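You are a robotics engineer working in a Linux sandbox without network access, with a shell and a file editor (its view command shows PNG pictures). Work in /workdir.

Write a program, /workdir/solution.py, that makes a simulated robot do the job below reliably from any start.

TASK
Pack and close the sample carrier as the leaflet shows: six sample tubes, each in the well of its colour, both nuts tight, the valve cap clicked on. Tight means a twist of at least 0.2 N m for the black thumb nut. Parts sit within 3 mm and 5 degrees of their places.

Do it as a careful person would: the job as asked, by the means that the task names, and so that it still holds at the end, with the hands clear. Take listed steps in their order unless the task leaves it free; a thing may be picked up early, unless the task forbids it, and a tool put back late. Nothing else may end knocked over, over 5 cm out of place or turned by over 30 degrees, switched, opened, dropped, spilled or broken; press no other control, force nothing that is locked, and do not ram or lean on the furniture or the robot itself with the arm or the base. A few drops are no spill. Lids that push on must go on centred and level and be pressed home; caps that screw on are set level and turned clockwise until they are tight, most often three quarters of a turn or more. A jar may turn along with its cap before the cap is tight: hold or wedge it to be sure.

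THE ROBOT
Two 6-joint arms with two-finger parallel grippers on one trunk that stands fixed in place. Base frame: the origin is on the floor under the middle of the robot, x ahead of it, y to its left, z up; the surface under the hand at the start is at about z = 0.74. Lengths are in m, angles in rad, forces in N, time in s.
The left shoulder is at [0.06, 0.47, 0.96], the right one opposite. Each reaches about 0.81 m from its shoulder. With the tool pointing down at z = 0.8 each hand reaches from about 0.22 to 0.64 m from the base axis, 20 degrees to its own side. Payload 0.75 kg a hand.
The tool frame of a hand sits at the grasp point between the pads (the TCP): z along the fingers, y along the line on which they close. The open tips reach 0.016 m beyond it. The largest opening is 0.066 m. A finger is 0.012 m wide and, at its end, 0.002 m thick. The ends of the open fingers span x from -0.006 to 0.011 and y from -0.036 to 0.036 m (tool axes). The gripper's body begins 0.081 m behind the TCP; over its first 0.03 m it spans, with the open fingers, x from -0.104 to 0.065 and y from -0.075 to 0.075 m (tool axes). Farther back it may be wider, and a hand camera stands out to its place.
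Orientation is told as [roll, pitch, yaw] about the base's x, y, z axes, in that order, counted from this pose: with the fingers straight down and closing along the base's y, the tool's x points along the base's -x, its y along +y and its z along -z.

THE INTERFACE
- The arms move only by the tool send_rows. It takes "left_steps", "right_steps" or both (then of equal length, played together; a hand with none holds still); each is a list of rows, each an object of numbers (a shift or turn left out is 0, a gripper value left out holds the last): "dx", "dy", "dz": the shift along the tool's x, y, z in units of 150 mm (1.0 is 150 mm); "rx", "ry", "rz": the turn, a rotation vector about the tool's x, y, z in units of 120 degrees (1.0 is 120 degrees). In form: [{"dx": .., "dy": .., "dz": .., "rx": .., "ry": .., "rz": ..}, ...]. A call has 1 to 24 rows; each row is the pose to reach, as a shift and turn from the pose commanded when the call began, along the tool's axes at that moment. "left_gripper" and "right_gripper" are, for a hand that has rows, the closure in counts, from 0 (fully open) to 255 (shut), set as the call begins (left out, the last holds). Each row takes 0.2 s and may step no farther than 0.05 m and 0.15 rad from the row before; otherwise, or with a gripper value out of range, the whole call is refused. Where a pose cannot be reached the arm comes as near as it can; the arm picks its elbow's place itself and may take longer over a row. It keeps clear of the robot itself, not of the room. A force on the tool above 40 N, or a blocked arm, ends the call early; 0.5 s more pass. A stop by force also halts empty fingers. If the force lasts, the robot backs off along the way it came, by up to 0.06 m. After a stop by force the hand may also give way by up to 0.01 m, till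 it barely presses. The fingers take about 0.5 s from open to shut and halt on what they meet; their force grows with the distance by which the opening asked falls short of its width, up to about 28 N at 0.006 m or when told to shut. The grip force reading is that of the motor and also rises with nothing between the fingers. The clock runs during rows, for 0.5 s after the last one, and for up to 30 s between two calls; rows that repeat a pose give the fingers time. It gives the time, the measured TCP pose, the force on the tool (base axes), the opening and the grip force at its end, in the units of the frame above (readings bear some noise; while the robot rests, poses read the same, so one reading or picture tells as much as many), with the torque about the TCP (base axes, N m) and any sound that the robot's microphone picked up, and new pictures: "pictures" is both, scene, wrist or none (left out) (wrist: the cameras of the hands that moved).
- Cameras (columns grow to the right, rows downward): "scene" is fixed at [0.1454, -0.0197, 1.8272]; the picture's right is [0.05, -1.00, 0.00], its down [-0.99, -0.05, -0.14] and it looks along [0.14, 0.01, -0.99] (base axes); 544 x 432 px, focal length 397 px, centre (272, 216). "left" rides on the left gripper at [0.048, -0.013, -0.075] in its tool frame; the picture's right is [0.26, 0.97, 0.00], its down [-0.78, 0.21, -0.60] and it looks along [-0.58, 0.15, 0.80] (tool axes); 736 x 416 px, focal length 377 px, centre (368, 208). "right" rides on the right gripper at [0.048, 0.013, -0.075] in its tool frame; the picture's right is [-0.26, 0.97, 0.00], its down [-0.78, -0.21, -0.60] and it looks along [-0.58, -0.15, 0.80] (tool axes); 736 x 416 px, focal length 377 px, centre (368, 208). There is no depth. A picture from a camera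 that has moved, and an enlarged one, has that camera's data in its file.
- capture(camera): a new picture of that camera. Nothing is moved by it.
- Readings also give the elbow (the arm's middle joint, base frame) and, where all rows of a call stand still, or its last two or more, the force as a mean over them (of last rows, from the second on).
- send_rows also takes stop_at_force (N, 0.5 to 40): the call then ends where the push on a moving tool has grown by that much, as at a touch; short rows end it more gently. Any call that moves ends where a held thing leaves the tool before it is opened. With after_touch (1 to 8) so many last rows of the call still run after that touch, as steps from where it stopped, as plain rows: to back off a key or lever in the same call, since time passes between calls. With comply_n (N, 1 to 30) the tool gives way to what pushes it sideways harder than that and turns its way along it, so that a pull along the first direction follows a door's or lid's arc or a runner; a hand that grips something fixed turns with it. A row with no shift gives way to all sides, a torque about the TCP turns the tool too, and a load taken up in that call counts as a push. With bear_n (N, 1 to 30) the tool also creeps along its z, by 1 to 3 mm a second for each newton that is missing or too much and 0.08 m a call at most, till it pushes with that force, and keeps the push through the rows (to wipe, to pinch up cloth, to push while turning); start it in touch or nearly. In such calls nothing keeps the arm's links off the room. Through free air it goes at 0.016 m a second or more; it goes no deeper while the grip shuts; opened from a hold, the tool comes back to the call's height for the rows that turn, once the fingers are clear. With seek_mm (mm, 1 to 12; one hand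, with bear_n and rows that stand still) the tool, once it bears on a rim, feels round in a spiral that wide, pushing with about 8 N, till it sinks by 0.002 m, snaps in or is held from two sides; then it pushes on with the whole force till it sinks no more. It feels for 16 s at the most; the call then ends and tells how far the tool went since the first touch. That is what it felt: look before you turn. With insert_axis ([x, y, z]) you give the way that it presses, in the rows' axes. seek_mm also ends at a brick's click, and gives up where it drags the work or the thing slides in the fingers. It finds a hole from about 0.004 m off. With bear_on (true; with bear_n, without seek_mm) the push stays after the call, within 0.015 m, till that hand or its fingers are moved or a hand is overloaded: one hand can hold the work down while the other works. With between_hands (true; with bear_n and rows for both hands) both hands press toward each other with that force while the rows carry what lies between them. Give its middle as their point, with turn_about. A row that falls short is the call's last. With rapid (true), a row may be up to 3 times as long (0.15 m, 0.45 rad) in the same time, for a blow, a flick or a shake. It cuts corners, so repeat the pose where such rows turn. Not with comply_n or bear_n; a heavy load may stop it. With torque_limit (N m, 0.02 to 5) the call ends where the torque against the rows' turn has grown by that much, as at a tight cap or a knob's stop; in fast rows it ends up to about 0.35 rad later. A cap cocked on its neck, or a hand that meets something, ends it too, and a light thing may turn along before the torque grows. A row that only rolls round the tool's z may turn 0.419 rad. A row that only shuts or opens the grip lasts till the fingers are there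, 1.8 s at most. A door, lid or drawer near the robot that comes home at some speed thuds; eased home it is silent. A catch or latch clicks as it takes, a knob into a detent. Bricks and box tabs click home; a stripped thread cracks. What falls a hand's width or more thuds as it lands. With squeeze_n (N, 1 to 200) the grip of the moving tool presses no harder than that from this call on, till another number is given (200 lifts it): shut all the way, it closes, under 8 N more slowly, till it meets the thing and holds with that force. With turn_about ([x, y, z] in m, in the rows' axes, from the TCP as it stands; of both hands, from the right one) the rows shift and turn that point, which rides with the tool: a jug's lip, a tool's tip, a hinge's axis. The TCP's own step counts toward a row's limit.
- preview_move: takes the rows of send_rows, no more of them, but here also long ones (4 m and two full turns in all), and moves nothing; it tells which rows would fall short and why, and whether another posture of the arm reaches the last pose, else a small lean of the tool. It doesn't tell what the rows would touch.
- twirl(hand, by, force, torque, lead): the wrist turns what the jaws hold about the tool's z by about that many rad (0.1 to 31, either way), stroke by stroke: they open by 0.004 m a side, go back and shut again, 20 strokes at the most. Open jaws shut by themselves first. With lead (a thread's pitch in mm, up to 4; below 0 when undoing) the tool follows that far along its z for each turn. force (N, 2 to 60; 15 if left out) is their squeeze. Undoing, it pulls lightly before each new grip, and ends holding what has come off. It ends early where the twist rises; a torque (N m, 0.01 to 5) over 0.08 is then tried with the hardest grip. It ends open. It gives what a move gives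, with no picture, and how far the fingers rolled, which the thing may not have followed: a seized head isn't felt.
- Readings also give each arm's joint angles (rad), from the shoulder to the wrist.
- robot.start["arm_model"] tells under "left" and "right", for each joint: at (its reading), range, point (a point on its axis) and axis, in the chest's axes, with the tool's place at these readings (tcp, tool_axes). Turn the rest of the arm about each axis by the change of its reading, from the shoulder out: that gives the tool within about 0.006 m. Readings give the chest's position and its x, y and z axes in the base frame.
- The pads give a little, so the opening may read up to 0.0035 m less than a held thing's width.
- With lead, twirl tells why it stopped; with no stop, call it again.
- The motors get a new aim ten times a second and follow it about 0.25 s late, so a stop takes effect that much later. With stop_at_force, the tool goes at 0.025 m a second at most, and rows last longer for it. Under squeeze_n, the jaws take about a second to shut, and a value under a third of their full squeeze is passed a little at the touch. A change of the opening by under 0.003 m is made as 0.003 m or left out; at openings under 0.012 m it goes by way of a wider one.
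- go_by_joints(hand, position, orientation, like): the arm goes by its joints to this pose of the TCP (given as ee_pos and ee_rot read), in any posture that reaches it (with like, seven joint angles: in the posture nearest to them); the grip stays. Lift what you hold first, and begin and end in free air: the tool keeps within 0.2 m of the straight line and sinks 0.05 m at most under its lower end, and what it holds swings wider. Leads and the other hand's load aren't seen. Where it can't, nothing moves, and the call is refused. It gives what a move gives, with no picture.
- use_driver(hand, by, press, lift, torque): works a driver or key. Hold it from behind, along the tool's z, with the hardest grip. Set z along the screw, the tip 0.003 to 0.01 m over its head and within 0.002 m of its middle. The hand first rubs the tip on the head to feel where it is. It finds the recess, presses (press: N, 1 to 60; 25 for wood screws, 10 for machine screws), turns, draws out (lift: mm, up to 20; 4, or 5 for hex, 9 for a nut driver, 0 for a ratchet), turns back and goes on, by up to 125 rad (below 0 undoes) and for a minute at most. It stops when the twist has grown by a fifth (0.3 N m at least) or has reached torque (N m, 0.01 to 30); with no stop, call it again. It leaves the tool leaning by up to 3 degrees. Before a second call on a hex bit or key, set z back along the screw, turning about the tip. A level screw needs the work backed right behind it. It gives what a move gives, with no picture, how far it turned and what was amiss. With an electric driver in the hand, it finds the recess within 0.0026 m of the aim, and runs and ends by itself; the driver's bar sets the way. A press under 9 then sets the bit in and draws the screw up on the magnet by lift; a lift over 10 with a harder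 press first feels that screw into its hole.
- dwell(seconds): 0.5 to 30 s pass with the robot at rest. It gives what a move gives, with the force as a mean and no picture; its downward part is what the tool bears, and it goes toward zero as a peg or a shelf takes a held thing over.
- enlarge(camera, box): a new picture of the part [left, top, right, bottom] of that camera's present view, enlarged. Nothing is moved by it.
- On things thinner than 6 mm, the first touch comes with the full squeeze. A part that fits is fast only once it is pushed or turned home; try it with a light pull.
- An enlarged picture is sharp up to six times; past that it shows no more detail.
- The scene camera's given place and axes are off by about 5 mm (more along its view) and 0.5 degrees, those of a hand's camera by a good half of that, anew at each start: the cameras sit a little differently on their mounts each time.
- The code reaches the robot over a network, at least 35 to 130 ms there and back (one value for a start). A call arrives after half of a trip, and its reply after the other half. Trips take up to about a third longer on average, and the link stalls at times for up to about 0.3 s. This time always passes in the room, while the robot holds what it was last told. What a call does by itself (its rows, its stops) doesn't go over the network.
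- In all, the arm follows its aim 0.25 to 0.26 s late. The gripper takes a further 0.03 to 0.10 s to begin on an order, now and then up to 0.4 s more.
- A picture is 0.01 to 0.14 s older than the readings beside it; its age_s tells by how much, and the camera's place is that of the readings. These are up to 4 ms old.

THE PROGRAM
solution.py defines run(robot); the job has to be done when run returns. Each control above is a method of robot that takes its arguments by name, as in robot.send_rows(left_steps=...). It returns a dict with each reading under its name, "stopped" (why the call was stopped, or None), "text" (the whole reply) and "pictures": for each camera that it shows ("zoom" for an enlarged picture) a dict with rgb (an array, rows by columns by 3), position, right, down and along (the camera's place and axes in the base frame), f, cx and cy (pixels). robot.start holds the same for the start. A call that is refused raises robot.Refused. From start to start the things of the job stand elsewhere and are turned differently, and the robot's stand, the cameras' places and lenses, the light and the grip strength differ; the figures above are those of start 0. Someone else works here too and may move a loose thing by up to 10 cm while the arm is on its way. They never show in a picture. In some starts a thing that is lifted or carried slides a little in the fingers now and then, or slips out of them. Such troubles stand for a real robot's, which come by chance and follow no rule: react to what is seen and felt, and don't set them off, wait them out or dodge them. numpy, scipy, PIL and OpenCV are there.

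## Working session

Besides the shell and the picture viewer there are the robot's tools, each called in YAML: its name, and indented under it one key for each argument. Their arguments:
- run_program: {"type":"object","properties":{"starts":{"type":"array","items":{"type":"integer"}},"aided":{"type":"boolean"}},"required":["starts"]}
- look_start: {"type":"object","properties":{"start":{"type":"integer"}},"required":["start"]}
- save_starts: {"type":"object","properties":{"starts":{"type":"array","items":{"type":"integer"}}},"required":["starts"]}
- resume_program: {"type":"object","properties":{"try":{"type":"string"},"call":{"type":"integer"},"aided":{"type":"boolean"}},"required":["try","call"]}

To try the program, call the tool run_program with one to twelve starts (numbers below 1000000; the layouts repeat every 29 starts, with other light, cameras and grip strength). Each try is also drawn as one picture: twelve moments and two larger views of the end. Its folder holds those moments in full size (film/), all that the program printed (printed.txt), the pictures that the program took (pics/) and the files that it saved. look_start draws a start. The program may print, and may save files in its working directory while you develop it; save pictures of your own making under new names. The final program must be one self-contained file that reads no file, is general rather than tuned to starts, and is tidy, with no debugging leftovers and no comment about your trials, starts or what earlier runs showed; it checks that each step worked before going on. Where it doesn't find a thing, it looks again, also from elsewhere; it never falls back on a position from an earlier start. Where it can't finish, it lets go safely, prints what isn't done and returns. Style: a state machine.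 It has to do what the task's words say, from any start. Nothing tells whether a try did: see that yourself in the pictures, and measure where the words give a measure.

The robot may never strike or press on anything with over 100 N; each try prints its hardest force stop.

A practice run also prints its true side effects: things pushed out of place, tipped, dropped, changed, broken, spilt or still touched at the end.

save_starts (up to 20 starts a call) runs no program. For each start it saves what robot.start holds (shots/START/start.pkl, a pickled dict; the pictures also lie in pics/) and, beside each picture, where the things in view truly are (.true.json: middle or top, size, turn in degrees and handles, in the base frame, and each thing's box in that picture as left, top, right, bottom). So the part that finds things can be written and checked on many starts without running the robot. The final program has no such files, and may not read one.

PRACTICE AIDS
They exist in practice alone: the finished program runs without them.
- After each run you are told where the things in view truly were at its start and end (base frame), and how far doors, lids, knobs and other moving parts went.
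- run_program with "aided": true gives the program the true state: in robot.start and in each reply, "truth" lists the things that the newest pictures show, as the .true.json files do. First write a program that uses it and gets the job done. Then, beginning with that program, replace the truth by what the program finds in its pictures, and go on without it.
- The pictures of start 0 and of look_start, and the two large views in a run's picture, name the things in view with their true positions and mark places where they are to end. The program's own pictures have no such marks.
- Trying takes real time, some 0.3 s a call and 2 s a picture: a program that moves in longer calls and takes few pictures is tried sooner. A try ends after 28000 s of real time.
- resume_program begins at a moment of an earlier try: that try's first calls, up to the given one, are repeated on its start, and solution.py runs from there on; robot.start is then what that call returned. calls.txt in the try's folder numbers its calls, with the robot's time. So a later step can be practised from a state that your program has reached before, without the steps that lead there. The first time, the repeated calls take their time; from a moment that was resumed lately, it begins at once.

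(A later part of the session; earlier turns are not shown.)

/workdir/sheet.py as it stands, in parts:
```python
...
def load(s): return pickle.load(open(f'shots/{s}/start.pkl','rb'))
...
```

View /workdir/v/lay.png

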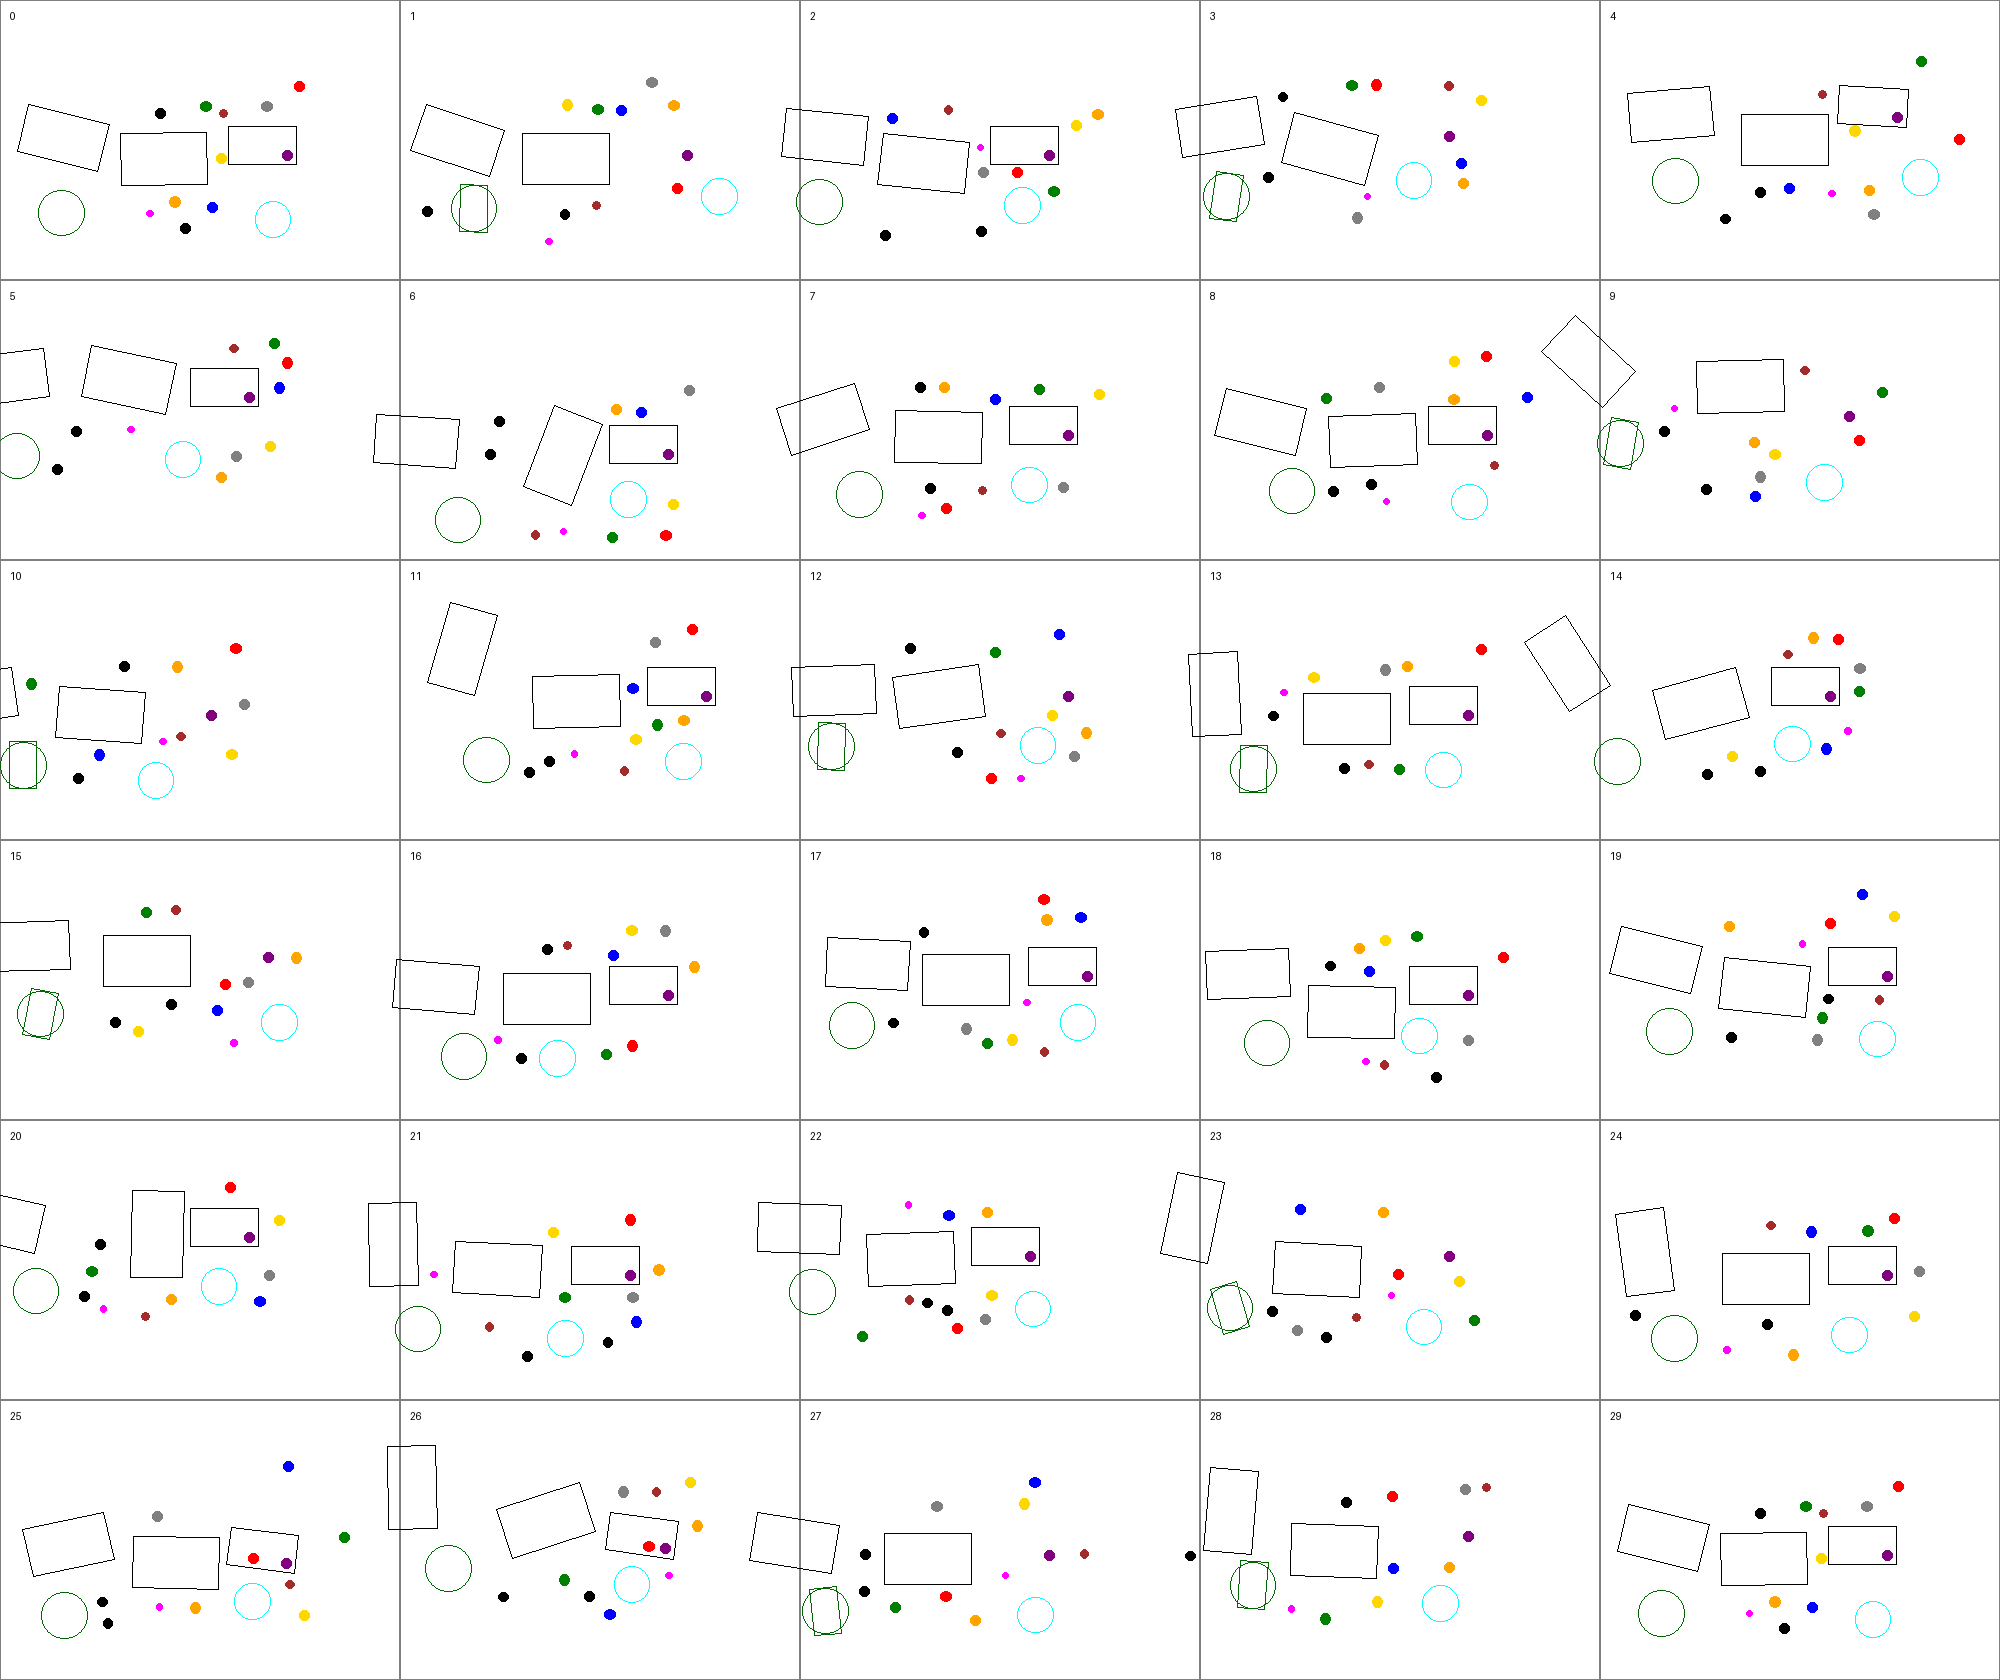

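```bash
cd /workdir; cat > solution.py <<'E'
import numpy as np
def run(robot):
    p=robot.start['pictures']['scene']
    print(robot.start.keys())
    print(dir(robot))
    for box in [[30,30,170,140],[130,10,270,120],[40,110,180,220],[130,80,270,190],[210,150,350,260],[100,220,240,330],[180,280,320,390],[330,110,440,200]]:
        r=robot.enlarge(camera='scene',box=box)
        print(r.keys(), {k:(v if k!='rgb' else v.shape) for k,v in r['pictures']['zoom'].items()})
    print(r['text'])
E
```

```text
(no output)
```

run_program:
  starts: [2]
  aided: true

```text
start 2: the program ran to its end; ended at 1 s after 8 calls; force stops 0; side effects: none; picture: runs/004_start2/film.png
truly, at the start (base frame, m): carrier base middle [0.438, 0.201, 0.759], turned -96.0 degrees; gasket ring middle [0.337, 0.475, 0.753], turned -78.0 degrees; desiccant cartridge middle [0.579, 0.136, 0.782], turned -150.0 degrees; keeper disc middle [0.328, -0.059, 0.75], turned -90.0 degrees; carrier bell middle [0.509, 0.46, 0.801], turned -96.0 degrees; red sample tube middle [0.414, -0.047, 0.771], turned 127.0 degrees; yellow sample tube middle [0.538, -0.202, 0.771], turned 164.0 degrees; green sample tube middle [0.365, -0.142, 0.771], turned 139.0 degrees; blue sample tube middle [0.556, 0.283, 0.771], turned 38.0 degrees; white sample tube middle [0.414, 0.044, 0.771], turned 122.0 degrees; orange sample tube middle [0.567, -0.258, 0.771], turned 122.0 degrees; black thumb nut middle [0.248, 0.302, 0.747], turned 139.0 degrees; black thumb nut middle [0.26, 0.048, 0.747], turned -140.0 degrees; valve cap middle [0.48, 0.052, 0.748], turned 25.0 degrees; purple sample tube middle [0.459, -0.131, 0.775], turned -61.0 degrees; sample holder middle [0.485, -0.065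, 0.749], turned -90.0 degrees
truly, at the end (base frame, m): carrier base middle [0.438, 0.201, 0.759], turned -96.0 degrees; gasket ring middle [0.337, 0.475, 0.753], turned -78.0 degrees; desiccant cartridge middle [0.579, 0.136, 0.782], turned -150.0 degrees; keeper disc middle [0.328, -0.059, 0.75], turned -90.0 degrees; carrier bell middle [0.509, 0.46, 0.801], turned -96.0 degrees; red sample tube middle [0.414, -0.047, 0.771], turned 127.0 degrees; yellow sample tube middle [0.538, -0.202, 0.771], turned 164.0 degrees; green sample tube middle [0.365, -0.142, 0.771], turned 139.0 degrees; blue sample tube middle [0.556, 0.283, 0.771], turned 38.0 degrees; white sample tube middle [0.414, 0.044, 0.771], turned 122.0 degrees; orange sample tube middle [0.567, -0.258, 0.771], turned 122.0 degrees; black thumb nut middle [0.248, 0.302, 0.747], turned 139.0 degrees; black thumb nut middle [0.26, 0.048, 0.747], turned -140.0 degrees; valve cap middle [0.48, 0.052, 0.748], turned 25.0 degrees; purple sample tube middle [0.459, -0.131, 0.775], turned -61.0 degrees; sample holder middle [0.485, -0.065, 0.749], turned -90.0 degrees
f, cx and cy of its own', 'truth', 'pictures']) {'position': array([0.0262, 0.8167, 1.5092]), 'right': array([-0.8231, -0.5679,  0.    ]), 'down': array([-0.4104,  0.5948, -0.6912]), 'along': array([ 0.3925, -0.5689, -0.7227]), 'f': 2042.1, 'cx': 551.8, 'cy': 802.7, 'age_s': 0.049, 'rgb': (432, 544, 3)}
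dict_keys(['stopped', 'text', '3.89 times; it has an f, cx and cy of its own', 'truth', 'pictures']) {'position': array([0.0262, 0.8167, 1.5092]), 'right': array([-0.8231, -0.5679,  0.    ]), 'down': array([-0.4104,  0.5948, -0.6912]), 'along': array([ 0.3925, -0.5689, -0.7227]), 'f': 2042.1, 'cx': 901.5, 'cy': 414.2, 'age_s': 0.029, 'rgb': (432, 544, 3)}
dict_keys(['stopped', 'text', '3.89 times; it has an f, cx and cy of its own', 'truth', 'pictures']) {'position': array([0.0262, 0.8167, 1.5092]), 'right': array([-0.8231, -0.5679,  0.    ]), 'down': array([-0.4104,  0.5948, -0.6912]), 'along': array([ 0.3925, -0.5689, -0.7227]), 'f': 2042.1, 'cx': 551.8, 'cy': 530.7, 'age_s': 0.033, 'rgb': (432, 544, 3)}
dict_keys(['stopped', 'text', '3.89 times; it has an f, cx and cy of its own', 'truth', 'pictures']) {'position': array([0.0262, 0.8167, 1.5092]), 'right': array([-0.8231, -0.5679,  0.    ]), 'down': array([-0.4104,  0.5948, -0.6912]), 'along': array([ 0.3925, -0.5689, -0.7227]), 'f': 2042.1, 'cx': 240.9, 'cy': 258.7, 'age_s': 0.026, 'rgb': (432, 544, 3)}
dict_keys(['stopped', 'text', '3.89 times; it has an f, cx and cy of its own', 'truth', 'pictures']) {'position': array([0.0262, 0.8167, 1.5092]), 'right': array([-0.8231, -0.5679,  0.    ]), 'down': array([-0.4104,  0.5948, -0.6912]), 'along': array([ 0.3925, -0.5689, -0.7227]), 'f': 2042.1, 'cx': 668.3, 'cy': -13.3, 'age_s': 0.02, 'rgb': (432, 544, 3)}
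dict_keys(['stopped', 'text', '3.89 times; it has an f, cx and cy of its own', 'truth', 'pictures']) {'position': array([0.0262, 0.8167, 1.5092]), 'right': array([-0.8231, -0.5679,  0.    ]), 'down': array([-0.4104,  0.5948, -0.6912]), 'along': array([ 0.3925, -0.5689, -0.7227]), 'f': 2042.1, 'cx': 357.5, 'cy': -246.4, 'age_s': 0.023, 'rgb': (432, 544, 3)}
dict_keys(['stopped', 'text', '4.80 times; it has an f, cx and cy of its own', 'truth', 'pictures']) {'position': array([0.0262, 0.8167, 1.5092]), 'right': array([-0.8231, -0.5679,  0.    ]), 'down': array([-0.4104,  0.5948, -0.6912]), 'along': array([ 0.3925, -0.5689, -0.7227]), 'f': 2522.6, 'cx': -270.4, 'cy': 508.8, 'age_s': 0.027, 'rgb': (432, 544, 3)}
4.80 times; it has an f, cx and cy of its own
```

```bash
cd /workdir; ls -R runs/004_start2; cat runs/004_start2/printed.txt | head -3 | cut -c1-1500; cat > mont.py <<'E'
import sys,numpy as np
from PIL import Image,ImageDraw
out=sys.argv[1];n=int(sys.argv[2]);fs=sys.argv[3:]
ims=[Image.open(f).convert('RGB') for f in fs]
w=max(i.width for i in ims);h=max(i.height for i in ims)
M=Image.new('RGB',(w*n,h*((len(ims)+n-1)//n)))
for k,i in enumerate(ims):
    ImageDraw.Draw(i).text((3,3),fs[k].split('/')[-1],fill='yellow')
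    M.paste(i,((k%n)*w,(k//n)*h))
if M.width>2200: M=M.resize((2200,M.height*2200//M.width),Image.LANCZOS)
M.save(out)
E
python3 mont.py v/a.png 3 runs/004_start2/pics/*zoom.png
```

```text
runs/004_start2:
calls.txt
film
film.png
pics
printed.txt
solution.py

runs/004_start2/film:
00_0s.png
01_0s.png
02_0s.png
03_0s.png
04_0s.png
05_0s.png
06_1s.png
07_1s.png
08_1s.png
09_1s.png
10_1s.png
11_1s.png

runs/004_start2/pics:
000_left.json
000_left.png
000_right.json
000_right.png
000_scene.json
000_scene.png
001_zoom.json
001_zoom.png
002_zoom.json
002_zoom.png
003_zoom.json
003_zoom.png
004_zoom.json
004_zoom.png
005_zoom.json
005_zoom.png
006_zoom.json
006_zoom.png
007_zoom.json
007_zoom.png
008_zoom.json
008_zoom.png
dict_keys(['stopped', 'text', 'time_s', 'left_ee_pos', 'left_ee_rot', 'left_wrist_force', 'left_ft_torque', 'left_finger_gap', 'left_gripper_force', 'left_joint angles', 'left_elbow', 'right_ee_pos', 'right_ee_rot', 'right_wrist_force', 'right_ft_torque', 'right_finger_gap', 'right_gripper_force', 'right_joint angles', 'right_elbow', 'chest position', 'chest axes', 'truth', 'pictures', 'arm_model'])
['Refused', '__class__', '__delattr__', '__dict__', '__dir__', '__doc__', '__eq__', '__firstlineno__', '__format__', '__ge__', '__getattr__', '__getattribute__', '__getstate__', '__gt__', '__hash__', '__init__', '__init_subclass__', '__le__', '__lt__', '__module__', '__ne__', '__new__', '__reduce__', '__reduce_ex__', '__repr__', '__setattr__', '__sizeof__', '__static_attributes__', '__str__', '__subclasshook__', '__weakref__', '_answer', '_n', 'start']
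dict_keys(['stopped', 'text', '3.89 times; it has an f, cx and cy of its own', 'truth', 'pictures']) {'position': array([0.0262, 0.8167, 1.5092]), 'right': array([-0.8231, -0.5679,  0.    ]), 'down': array([-0.4104,  0.5948, -0.6912]), 'along': array([ 0.3925, -0.5689, -0.7227]), 'f': 2042.1, 'cx': 940.3, 'cy': 725.0, 'age_s': 0.046, 'rgb': (432, 544, 3)}
```

View /workdir/v/a.png

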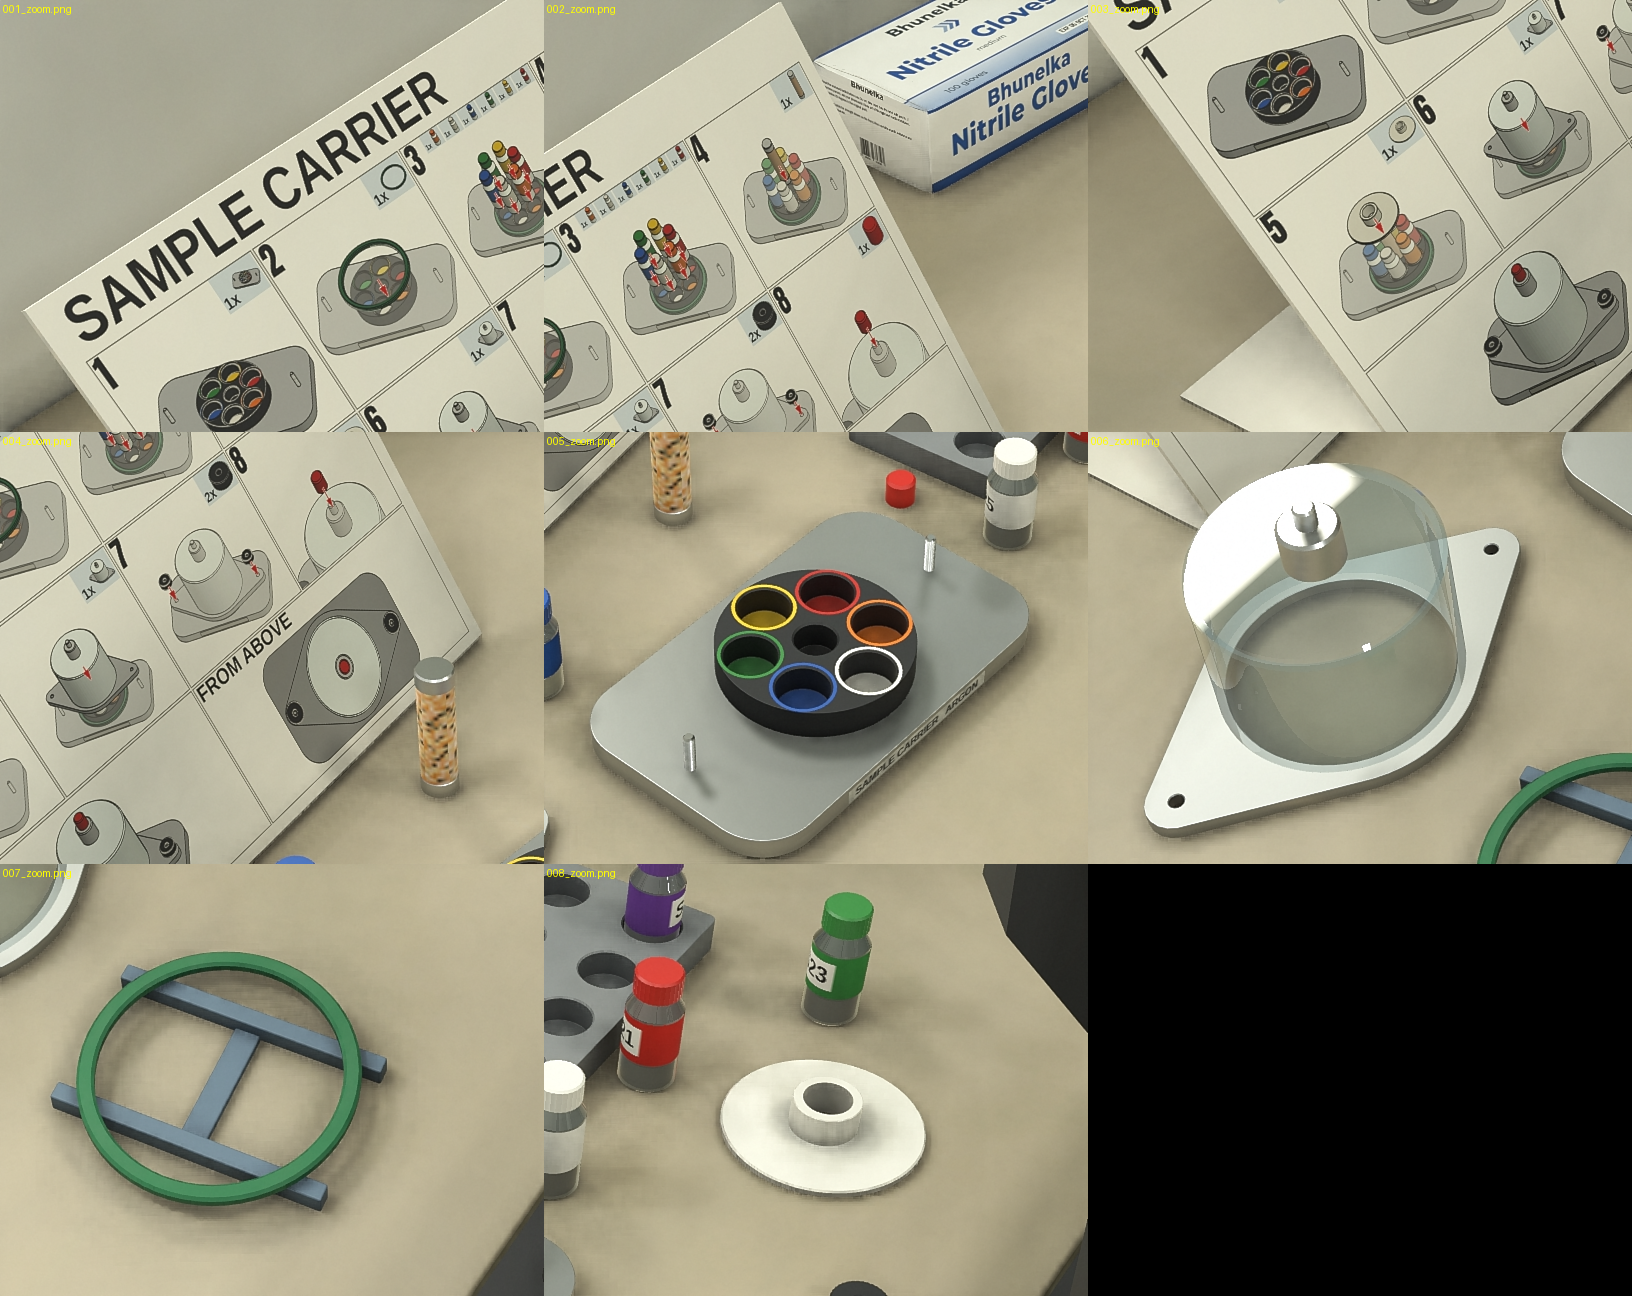

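```bash
cd /workdir; cat > reach.py <<'E'
import json,numpy as np
T=json.load(open('truth.json'))
L=np.array([.06,.47]);R=np.array([.06,-.47])
for s in range(29):
    th=T[str(s)]
    b=[t for t in th if t['name']=='carrier base'][0]
    c=np.array(b['centre'][:2]);a=np.radians(b['yaw']);u=np.array([np.cos(a),np.sin(a)])*.092
    d=lambda p,q:int(np.linalg.norm(np.array(p[:2])-q)*1000)
    o=f"{s:2d} base {c} {b['yaw']:5.0f} L{d(c,L)} R{d(c,R)} studs L{d(c+u,L)}/R{d(c+u,R)} L{d(c-u,L)}/R{d(c-u,R)} |"
    for t in th:
        n=t['name'].split()
        if n[0] in('sample','purple') or t['name'] in('carrier base','gasket rest'): continue
        n=n[1] if n[0]=='carrier' else ('nut' if n[0]=='black' else n[0])
        l,r=d(t['centre'],L),d(t['centre'],R)
        o+=f" {n[:3]}:"+(f"L{l}" if l<590 or l<r else f"R{r}")
    print(o)
E
python3 reach.py
```

```text
 0 base [0.45  0.095]   -89 L541 R686 studs L609/R614 L480/R763 | gas:L269 des:R653 kee:R360 bel:L458 red:R616 yel:R569 gre:R696 blu:L567 whi:R605 ora:L489 nut:L478 nut:L627 val:L418
 1 base [0.45 0.09]   -90 L544 R682 studs L612/R609 L484/R759 | gas:L294 des:L533 kee:R331 bel:L449 red:R410 yel:L656 gre:L697 blu:R662 whi:R679 ora:R597 nut:L449 nut:L252 val:L377
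 2 base [0.438 0.201]   -96 L463 R770 studs L515/R686 L426/R855 | gas:L277 des:L617 kee:R490 bel:L449 red:R551 yel:R548 gre:R447 blu:L530 whi:L553 ora:R549 nut:L252 nut:L466 val:L592
 3 base [0.476 0.185]  -105 L504 R775 studs L541/R688 L481/R864 | gas:L291 des:R674 kee:R546 bel:L474 red:L713 yel:R600 gre:L677 blu:R489 whi:L429 ora:R444 nut:L363 nut:L576 val:L481
 4 base [0.5  0.04]   -90 L615 R673 studs L682/R606 L554/R745 | gas:L361 des:R694 kee:R373 bel:L523 red:R444 yel:R566 gre:R663 blu:L541 whi:R366 ora:R421 nut:L474 nut:L359 val:R488
 5 base [0.605 0.187]  -102 L614 R853 studs L644/R773 L596/R936 | gas:L345 des:R734 kee:L541 bel:L552 red:R636 yel:R467 gre:R697 blu:R585 whi:R507 ora:R504 nut:L435 nut:L324 val:L505
 6 base [0.407 0.098]   159 L508 R665 studs L427/R655 L592/R688 | gas:L201 des:L330 kee:R457 bel:L384 red:R326 yel:R351 gre:L518 blu:R584 whi:R568 ora:R632 nut:L394 nut:L483 val:L401
 7 base [0.455 0.162]   -91 L500 R745 studs L561/R668 L451/R825 | gas:L263 des:L494 kee:R475 bel:L442 red:L388 yel:R548 gre:R636 blu:L672 whi:R400 ora:L617 nut:L587 nut:L387 val:L324
 8 base [0.446 0.071]   -88 L555 R664 studs L626/R594 L490/R739 | gas:L314 des:R388 kee:R364 bel:L446 red:R653 yel:R677 gre:L568 blu:R516 whi:L670 ora:R592 nut:L478 nut:L387 val:L490
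 9 base [0.588 0.157]   -89 L613 R819 studs L666/R752 L570/R891 | gas:L378 des:R730 kee:R490 bel:L600 red:R497 yel:L534 gre:R571 blu:L424 whi:L466 ora:L517 nut:L424 nut:L341 val:L490
10 base [0.461 0.262]   -94 L451 R834 studs L495/R752 L423/R919 | gas:L268 des:L542 kee:L421 bel:L463 red:R687 yel:R486 gre:L482 blu:L359 whi:R554 ora:L668 nut:L277 nut:L594 val:L498
11 base [0.496 0.062]   -89 L597 R687 studs L664/R620 L537/R760 | gas:L330 des:R478 kee:R374 bel:L584 red:R665 yel:R503 gre:R490 blu:R607 whi:R673 ora:R459 nut:L379 nut:L438 val:L501
12 base [0.509 0.16 ]    98 L545 R773 studs L488/R842 L611/R709 | gas:L319 des:L589 kee:R489 bel:L466 red:L504 yel:R518 gre:L727 blu:R687 whi:R399 ora:R428 nut:L469 nut:L621 val:L574
13 base [0.45 0.14]   -90 L510 R724 studs L574/R648 L456/R803 | gas:L271 des:L473 kee:R437 bel:L455 red:R627 yel:L555 gre:L535 whi:L674 ora:R693 nut:L414 nut:L420 val:L488
14 base [0.49  0.261]   -75 L478 R848 studs L542/R786 L423/R914 | gas:L278 des:L710 kee:L554 bel:L553 red:R703 yel:L412 gre:R559 blu:R506 whi:R608 ora:R743 nut:L333 nut:L444 val:R496
15 base [0.55 0.14]   -90 L590 R782 studs L646/R713 L544/R856 | gas:L354 des:L745 kee:R419 bel:L529 red:R587 yel:L434 gre:L699 blu:R555 whi:R552 ora:R542 nut:L544 nut:L412 val:R469
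16 base [0.45 0.14]   -90 L510 R724 studs L574/R648 L456/R803 | gas:L263 des:L655 kee:L427 bel:L423 red:R467 yel:R688 gre:L544 blu:R666 whi:R641 ora:R523 nut:L352 nut:L617 val:L346
17 base [0.5  0.09]   -90 L581 R712 studs L645/R642 L525/R786 | gas:L330 des:R433 kee:R422 bel:L497 red:R741 yel:L575 gre:L515 blu:R657 whi:L492 ora:R690 nut:L378 nut:L626 val:R551
18 base [0.415 0.128]   -91 L492 R695 studs L559/R617 L435/R776 | gas:L299 des:L480 kee:R510 bel:L461 red:R536 yel:L693 gre:R699 blu:L605 whi:R403 ora:L635 nut:L556 nut:R415 val:L442
19 base [0.48  0.093]   -96 L564 R702 studs L622/R625 L515/R782 | gas:L330 des:R466 kee:R389 bel:L500 red:R705 yel:R646 gre:R533 blu:R732 whi:L588 ora:L646 nut:R555 nut:L408 val:R707
20 base [0.568 0.112]   179 L621 R772 studs L547/R716 L699/R834 | gas:L360 des:L437 kee:R559 bel:L547 red:R741 yel:R602 gre:L450 blu:R454 whi:R492 ora:L519 nut:L524 nut:L382 val:L378
21 base [0.476 0.27 ]    87 L461 R848 studs L434/R932 L504/R767 | gas:L258 des:L319 kee:L445 bel:L485 red:R669 yel:L619 gre:L509 blu:R464 whi:R513 ora:R520 nut:L335 nut:L538 val:L403
22 base [0.502 0.234]   -88 L501 R831 studs L552/R756 L461/R908 | gas:L356 des:L407 kee:R493 bel:L526 red:L441 yel:L567 gre:L262 blu:L650 whi:L515 ora:L714 nut:L430 nut:L452 val:L628
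23 base [0.474 0.218]   -93 L484 R802 studs L534/R723 L448/R885 | gas:L314 des:L457 kee:R485 bel:L555 red:L616 yel:R495 gre:R391 blu:L608 whi:L323 ora:L708 nut:L332 nut:L363 val:L565
24 base [0.45 0.09]   -90 L544 R682 studs L612/R609 L484/R759 | gas:L272 des:L661 kee:R417 bel:L464 red:R591 yel:R336 gre:R592 blu:R675 whi:R437 ora:L490 nut:L295 nut:L470 val:L344
25 base [0.44  0.063]   -91 L556 R654 studs L626/R581 L494/R732 | gas:L267 des:R398 kee:R432 bel:L445 red:R511 yel:R310 gre:R455 blu:R675 whi:L616 ora:L528 nut:L317 nut:L350 val:L448
26 base [0.551 0.142]   108 L590 R784 studs L521/R838 L665/R738 | gas:L371 des:R650 kee:R503 bel:L579 red:R543 yel:R634 gre:L503 blu:L552 whi:R698 ora:R522 nut:L361 nut:L529 val:R451
27 base [0.45 0.19]   -90 L480 R766 studs L538/R689 L432/R847 | gas:L253 des:R473 kee:R447 bel:L437 red:L439 yel:R671 gre:L327 blu:R701 whi:L609 ora:L464 nut:L418 nut:L324 val:R573
28 base [0.471 0.173]    88 L507 R763 studs L462/R843 L563/R685 | gas:L331 des:R627 kee:R453 bel:L516 red:L714 yel:L494 gre:L359 blu:L580 whi:R644 ora:R500 nut:L406 nut:L630 val:L316
```

```bash
cd /workdir; mkdir -p src exp; cat > exp/lib0.py <<'E'
import numpy as np, pickle, time
from scipy.spatial.transform import Rotation as Rot
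R0=np.diag([-1.,1,-1])
SH={'left':np.array([.06,.47,.96]),'right':np.array([.06,-.47,.96])}
def Rz(a): return Rot.from_rotvec([0,0,a]).as_matrix()
def Ry(a): return Rot.from_rotvec([0,a,0]).as_matrix()
def Rx(a): return Rot.from_rotvec([a,0,0]).as_matrix()
def pose(r,h): return np.array(r[h+'_ee_pos']),Rot.from_euler('xyz',r[h+'_ee_rot']).as_matrix()@R0
def tool(az,lean=0,roll=0): return Rz(az)@Ry(-lean)@R0@Rz(roll)
def radial(h,p): d=np.array(p[:2])-SH[h][:2]; return np.arctan2(d[1],d[0])
LOG=[]
class Bot:
    def __init__(s,robot):
        s.r=robot; s.last=robot.start; s.cmd={}; s.t0=time.time()
        LOG.append(dict(tag='start',rep=robot.start))
    def log(s,tag,rep,**k):
        if 'time_s' in rep and 'left_ee_pos' in rep: s.last=rep
        LOG.append(dict(tag=tag,rep=rep,cmd=dict(s.cmd),**k))
        return rep
    def joints(s,h,p,R,tag='joints'):
        rep=s.r.go_by_joints(hand=h,position=list(map(float,p)),orientation=list(map(float,Rot.from_matrix(R@R0).as_euler('xyz'))))
        s.cmd[h]=(np.array(p,float),R); return s.log(tag,rep,h=h)
    def move(s,h,p,R=None,step=.03,astep=.12,hold=0,tag='move',grip=None,**k):
        p0,Ra=s.cmd[h]; R=Ra if R is None else R; p=np.array(p,float)
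        d=Ra.T@(p-p0); w=Rot.from_matrix(Ra.T@R).as_rotvec()
        n=max(1,int(np.ceil(max(np.linalg.norm(d)/step,np.linalg.norm(w)/astep))))
        n=min(n,24-hold)
        rows=[dict(zip(['dx','dy','dz','rx','ry','rz'],map(float,list(d*min(1,i/n)/.15)+list(w*min(1,i/n)/np.radians(120))))) for i in range(1,n+1+hold)]
        if grip is not None: k[h+'_gripper']=grip
        rep=s.r.send_rows(**{h+'_steps':rows},**k)
        s.cmd[h]=(p,R); s.log(tag,rep,h=h)
        if rep['stopped']: print('STOP',rep['stopped'])
        return rep
    def err(s,h):
        p,R=pose(s.last,h); c,C=s.cmd[h]
        return np.round((p-c)*1000,1),np.round(np.degrees(Rot.from_matrix(R@C.T).as_rotvec()),2)
    def zoom(s,cam,box,tag='zoom'): return s.log(tag,s.r.enlarge(camera=cam,box=[int(b) for b in box]),cam=cam,at=s.last)
    def cap(s,cam,tag='cap'): return s.log(tag,s.r.capture(camera=cam),cam=cam,at=s.last)
    def save(s): pickle.dump(LOG,open('log.pkl','wb')); print('real',time.time()-s.t0)
def truth(robot,name): return [t for t in robot.start['truth'] if t['name']==name]
def proj(pic,P):
    d=np.array(P)-pic['position']; z=d@pic['along']
    return np.array([pic['cx']+pic['f']*(d@pic['right'])/z,pic['cy']+pic['f']*(d@pic['down'])/z])
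E
cat > exp/e1.py <<'E'
def run(robot):
    b=Bot(robot); h='left'
    print(type(robot.start['truth']))
    B=np.array([.438,.201,.778])
    az=radial(h,B)
    r=b.joints(h,B+[0,0,.12],tool(az)); print(r['text'],b.err(h))
    r=b.move(h,B+[0,0,.12],pictures='wrist'); print(r['text'],b.err(h))
    # small steps
    for ax in range(3):
        e=np.eye(3)[ax]
        for k in [2,4,6,8,10,12,10,8,6,4,2,0,-2,-4,-6,0]:
            r=b.move(h,B+[0,0,.12]+e*k/1000,tag='step'); print(ax,k,np.round((pose(r,h)[0]-B-[0,0,.12])*1000,1),b.err(h)[1],r['left_joint angles'],r['left_wrist_force'],r['time_s'])
    for z in [.10,.08,.06,.04]:
        r=b.move(h,B+[0,0,z]); print(z,b.err(h))
    r=b.log('dwell',robot.dwell(seconds=2)); print(b.err(h))
    b.cap(h)
    for g in [64,128,160,192,220,255,0]:
        r=b.move(h,B+[0,0,.04],grip=g,pictures='wrist' if g in(128,192,255) else 'none',tag='grip'); print(g,r['left_finger_gap'],r['left_gripper_force'],r['time_s'])
        if g==255: b.zoom(h,[268,150,468,270])
    for dz,lean,da,back in [(.06,0,0,.0),(.06,0,.8,0),(.06,0,1.6,0),(.06,0,-.8,0),(.06,0,-1.6,0),(.12,0,0,-0.03),(.12,.3,0,.06),(.1,-.3,0,-.06),(.1,-.6,0,-.08),(.2,-.6,0,-.14),(.2,0,0,.08)]:
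        u=np.array([np.cos(az+da),np.sin(az+da),0])
        r=b.move(h,B+[0,0,dz]-u*back,tool(az+da,lean),pictures='wrist',tag='view',hold=1); print(dz,lean,da,b.err(h))
    b.save()
E
cat exp/lib0.py exp/e1.py > solution.py
```

```text
(no output)
```

run_program:
  starts: [2]
  aided: true

```text
start 2: the program ran to its end; ended at 75 s after 75 calls; force stops 0; side effects: none; picture: runs/005_start2/film.png
truly, at the start (base frame, m): carrier base middle [0.438, 0.201, 0.759], turned -96.0 degrees; gasket ring middle [0.337, 0.475, 0.753], turned -78.0 degrees; desiccant cartridge middle [0.579, 0.136, 0.782], turned -150.0 degrees; keeper disc middle [0.328, -0.059, 0.75], turned -90.0 degrees; carrier bell middle [0.509, 0.46, 0.801], turned -96.0 degrees; red sample tube middle [0.414, -0.047, 0.771], turned 127.0 degrees; yellow sample tube middle [0.538, -0.202, 0.771], turned 164.0 degrees; green sample tube middle [0.365, -0.142, 0.771], turned 139.0 degrees; blue sample tube middle [0.556, 0.283, 0.771], turned 38.0 degrees; white sample tube middle [0.414, 0.044, 0.771], turned 122.0 degrees; orange sample tube middle [0.567, -0.258, 0.771], turned 122.0 degrees; black thumb nut middle [0.248, 0.302, 0.747], turned 139.0 degrees; black thumb nut middle [0.26, 0.048, 0.747], turned -140.0 degrees; valve cap middle [0.48, 0.052, 0.748], turned 25.0 degrees; purple sample tube middle [0.459, -0.131, 0.775], turned -61.0 degrees; sample holder middle [0.485, -0.065, 0.749], turned -90.0 degrees
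truly, at the end (base frame, m): carrier base middle [0.438, 0.201, 0.759], turned -96.0 degrees; gasket ring middle [0.337, 0.475, 0.753], turned -78.0 degrees; desiccant cartridge middle [0.579, 0.136, 0.782], turned -150.0 degrees; keeper disc middle [0.328, -0.059, 0.75], turned -90.0 degrees; carrier bell middle [0.509, 0.46, 0.801], turned -96.0 degrees; red sample tube middle [0.414, -0.047, 0.771], turned 127.0 degrees; yellow sample tube middle [0.538, -0.202, 0.771], turned 164.0 degrees; green sample tube middle [0.365, -0.142, 0.771], turned 139.0 degrees; blue sample tube middle [0.556, 0.283, 0.771], turned 38.0 degrees; white sample tube middle [0.414, 0.044, 0.771], turned 122.0 degrees; orange sample tube middle [0.567, -0.258, 0.771], turned 122.0 degrees; black thumb nut middle [0.248, 0.302, 0.747], turned 139.0 degrees; black thumb nut middle [0.26, 0.048, 0.747], turned -140.0 degrees; valve cap middle [0.48, 0.052, 0.748], turned 25.0 degrees; gasket rest middle [0.337, 0.475, 0.745], turned -78.0 degrees; purple sample tube middle [0.459, -0.131, 0.775], turned -61.0 degrees
0, 1.491, 0.002, 1.229, 0.003] [0.6, -0.5, -2.5] 30.9
2 12 [-6.9  3.  -8. ] [1.4  2.17 0.15] [0.621, 0.464, 0.0, 1.489, 0.002, 1.234, 0.003] [-1.1, 0.1, -3.8] 31.6
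2 10 [-6.   2.4 -7.7] [1.3  2.03 0.15] [0.621, 0.464, 0.0, 1.487, 0.002, 1.232, 0.003] [2.0, -2.0, -2.2] 32.4
2 8 [-5.4  1.8 -7.4] [1.1  1.75 0.15] [0.621, 0.464, 0.0, 1.487, 0.002, 1.229, 0.003] [0.4, -0.7, -1.2] 33.2
2 6 [-4.4  1.3 -7.4] [0.93 1.51 0.14] [0.621, 0.464, 0.0, 1.487, 0.002, 1.222, 0.003] [1.9, -1.6, -0.4] 34.0
2 4 [-3.6  0.8 -7.2] [0.77 1.28 0.14] [0.621, 0.464, 0.0, 1.487, 0.002, 1.216, 0.003] [2.1, -2.1, -0.6] 34.7
2 2 [-2.7  0.2 -7.5] [0.6  1.05 0.14] [0.621, 0.464, 0.0, 1.487, 0.002, 1.211, 0.003] [2.8, -2.5, 0.6] 35.5
2 0 [-2.3  0.  -8.1] [0.47 0.86 0.14] [0.621, 0.464, 0.0, 1.491, 0.002, 1.206, 0.002] [3.0, -2.4, 1.8] 36.3
2 -2 [-1.9 -0.2 -8.3] [0.42 0.69 0.14] [0.621, 0.464, 0.0, 1.491, 0.002, 1.203, 0.002] [1.7, -1.1, 1.6] 37.0
2 -4 [ -2.5  -0.1 -10. ] [0.42 0.69 0.14] [0.621, 0.464, 0.0, 1.497, 0.002, 1.196, 0.002] [2.5, -2.0, 1.0] 37.8
2 -6 [ -1.7  -0.6 -10.3] [0.21 0.49 0.14] [0.621, 0.464, 0.0, 1.497, 0.002, 1.19, 0.002] [1.5, -0.3, 1.8] 38.6
2 0 [ -3.6   0.9 -10.4] [0.6  1.05 0.14] [0.621, 0.464, 0.0, 1.497, 0.002, 1.203, 0.002] [-1.1, 0.6, 0.0] 39.4
0.1 (array([-2. , -0.3, -3.3]), array([0.21, 0.49, 0.14]))
0.08 (array([-2.1, -0.3, -2.8]), array([0.21, 0.49, 0.03]))
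0.06 (array([-2.4, -0.3, -3. ]), array([0.21, 0.49, 0.03]))
0.04 (array([-2.8,  0. , -2.7]), array([0.21, 0.49, 0.03]))
(array([-3.1,  0.4, -4.2]), array([0.31, 0.63, 0.03]))
64 0.049 0.0 46.0
128 0.0329 0.1 47.0
160 0.0251 0.0 48.0
192 0.0161 0.2 48.8
220 0.0099 0.2 49.8
255 0.0 24.1 50.7
0 0.066 0.1 52.0
0.06 0 0 (array([ -8. ,   4.8, -19.2]), array([ 1.56,  2.19, -0.09]))
0.06 0 0.8 (array([ -6.9,   3.5, -17. ]), array([ 1.27,  2.03, -0.63]))
0.06 0 1.6 (array([ -6.4,   3.3, -16. ]), array([ 1.12,  1.87, -0.43]))
0.06 0 -0.8 (array([ -5.6,   4. , -14.6]), array([1.41, 1.73, 0.39]))
0.06 0 -1.6 (array([ -5.5,   3.7, -14.3]), array([1.35, 1.78, 0.2 ]))
0.12 0 0 (array([ -4. ,   2.4, -10. ]), array([ 0.94,  1.3 , -0.49]))
0.12 0.3 0 (array([ -1.4,   1.9, -10.8]), array([ 1.12,  1.38, -0.23]))
0.1 -0.3 0 (array([-3.6,  1.3, -9.4]), array([0.66, 0.93, 0.03]))
0.1 -0.6 0 (array([-18.1,  11.5, -11.3]), array([ -7.17, -10.09,   0.03]))
0.2 -0.6 0 (array([ -65.4,   45.3, -108. ]), array([ -7.51, -10.55,   0.03]))
0.2 0 0 (array([ -59.3,   44.2, -158. ]), array([ -7.19, -10.42,   0.16]))
real 87.82663941383362
```

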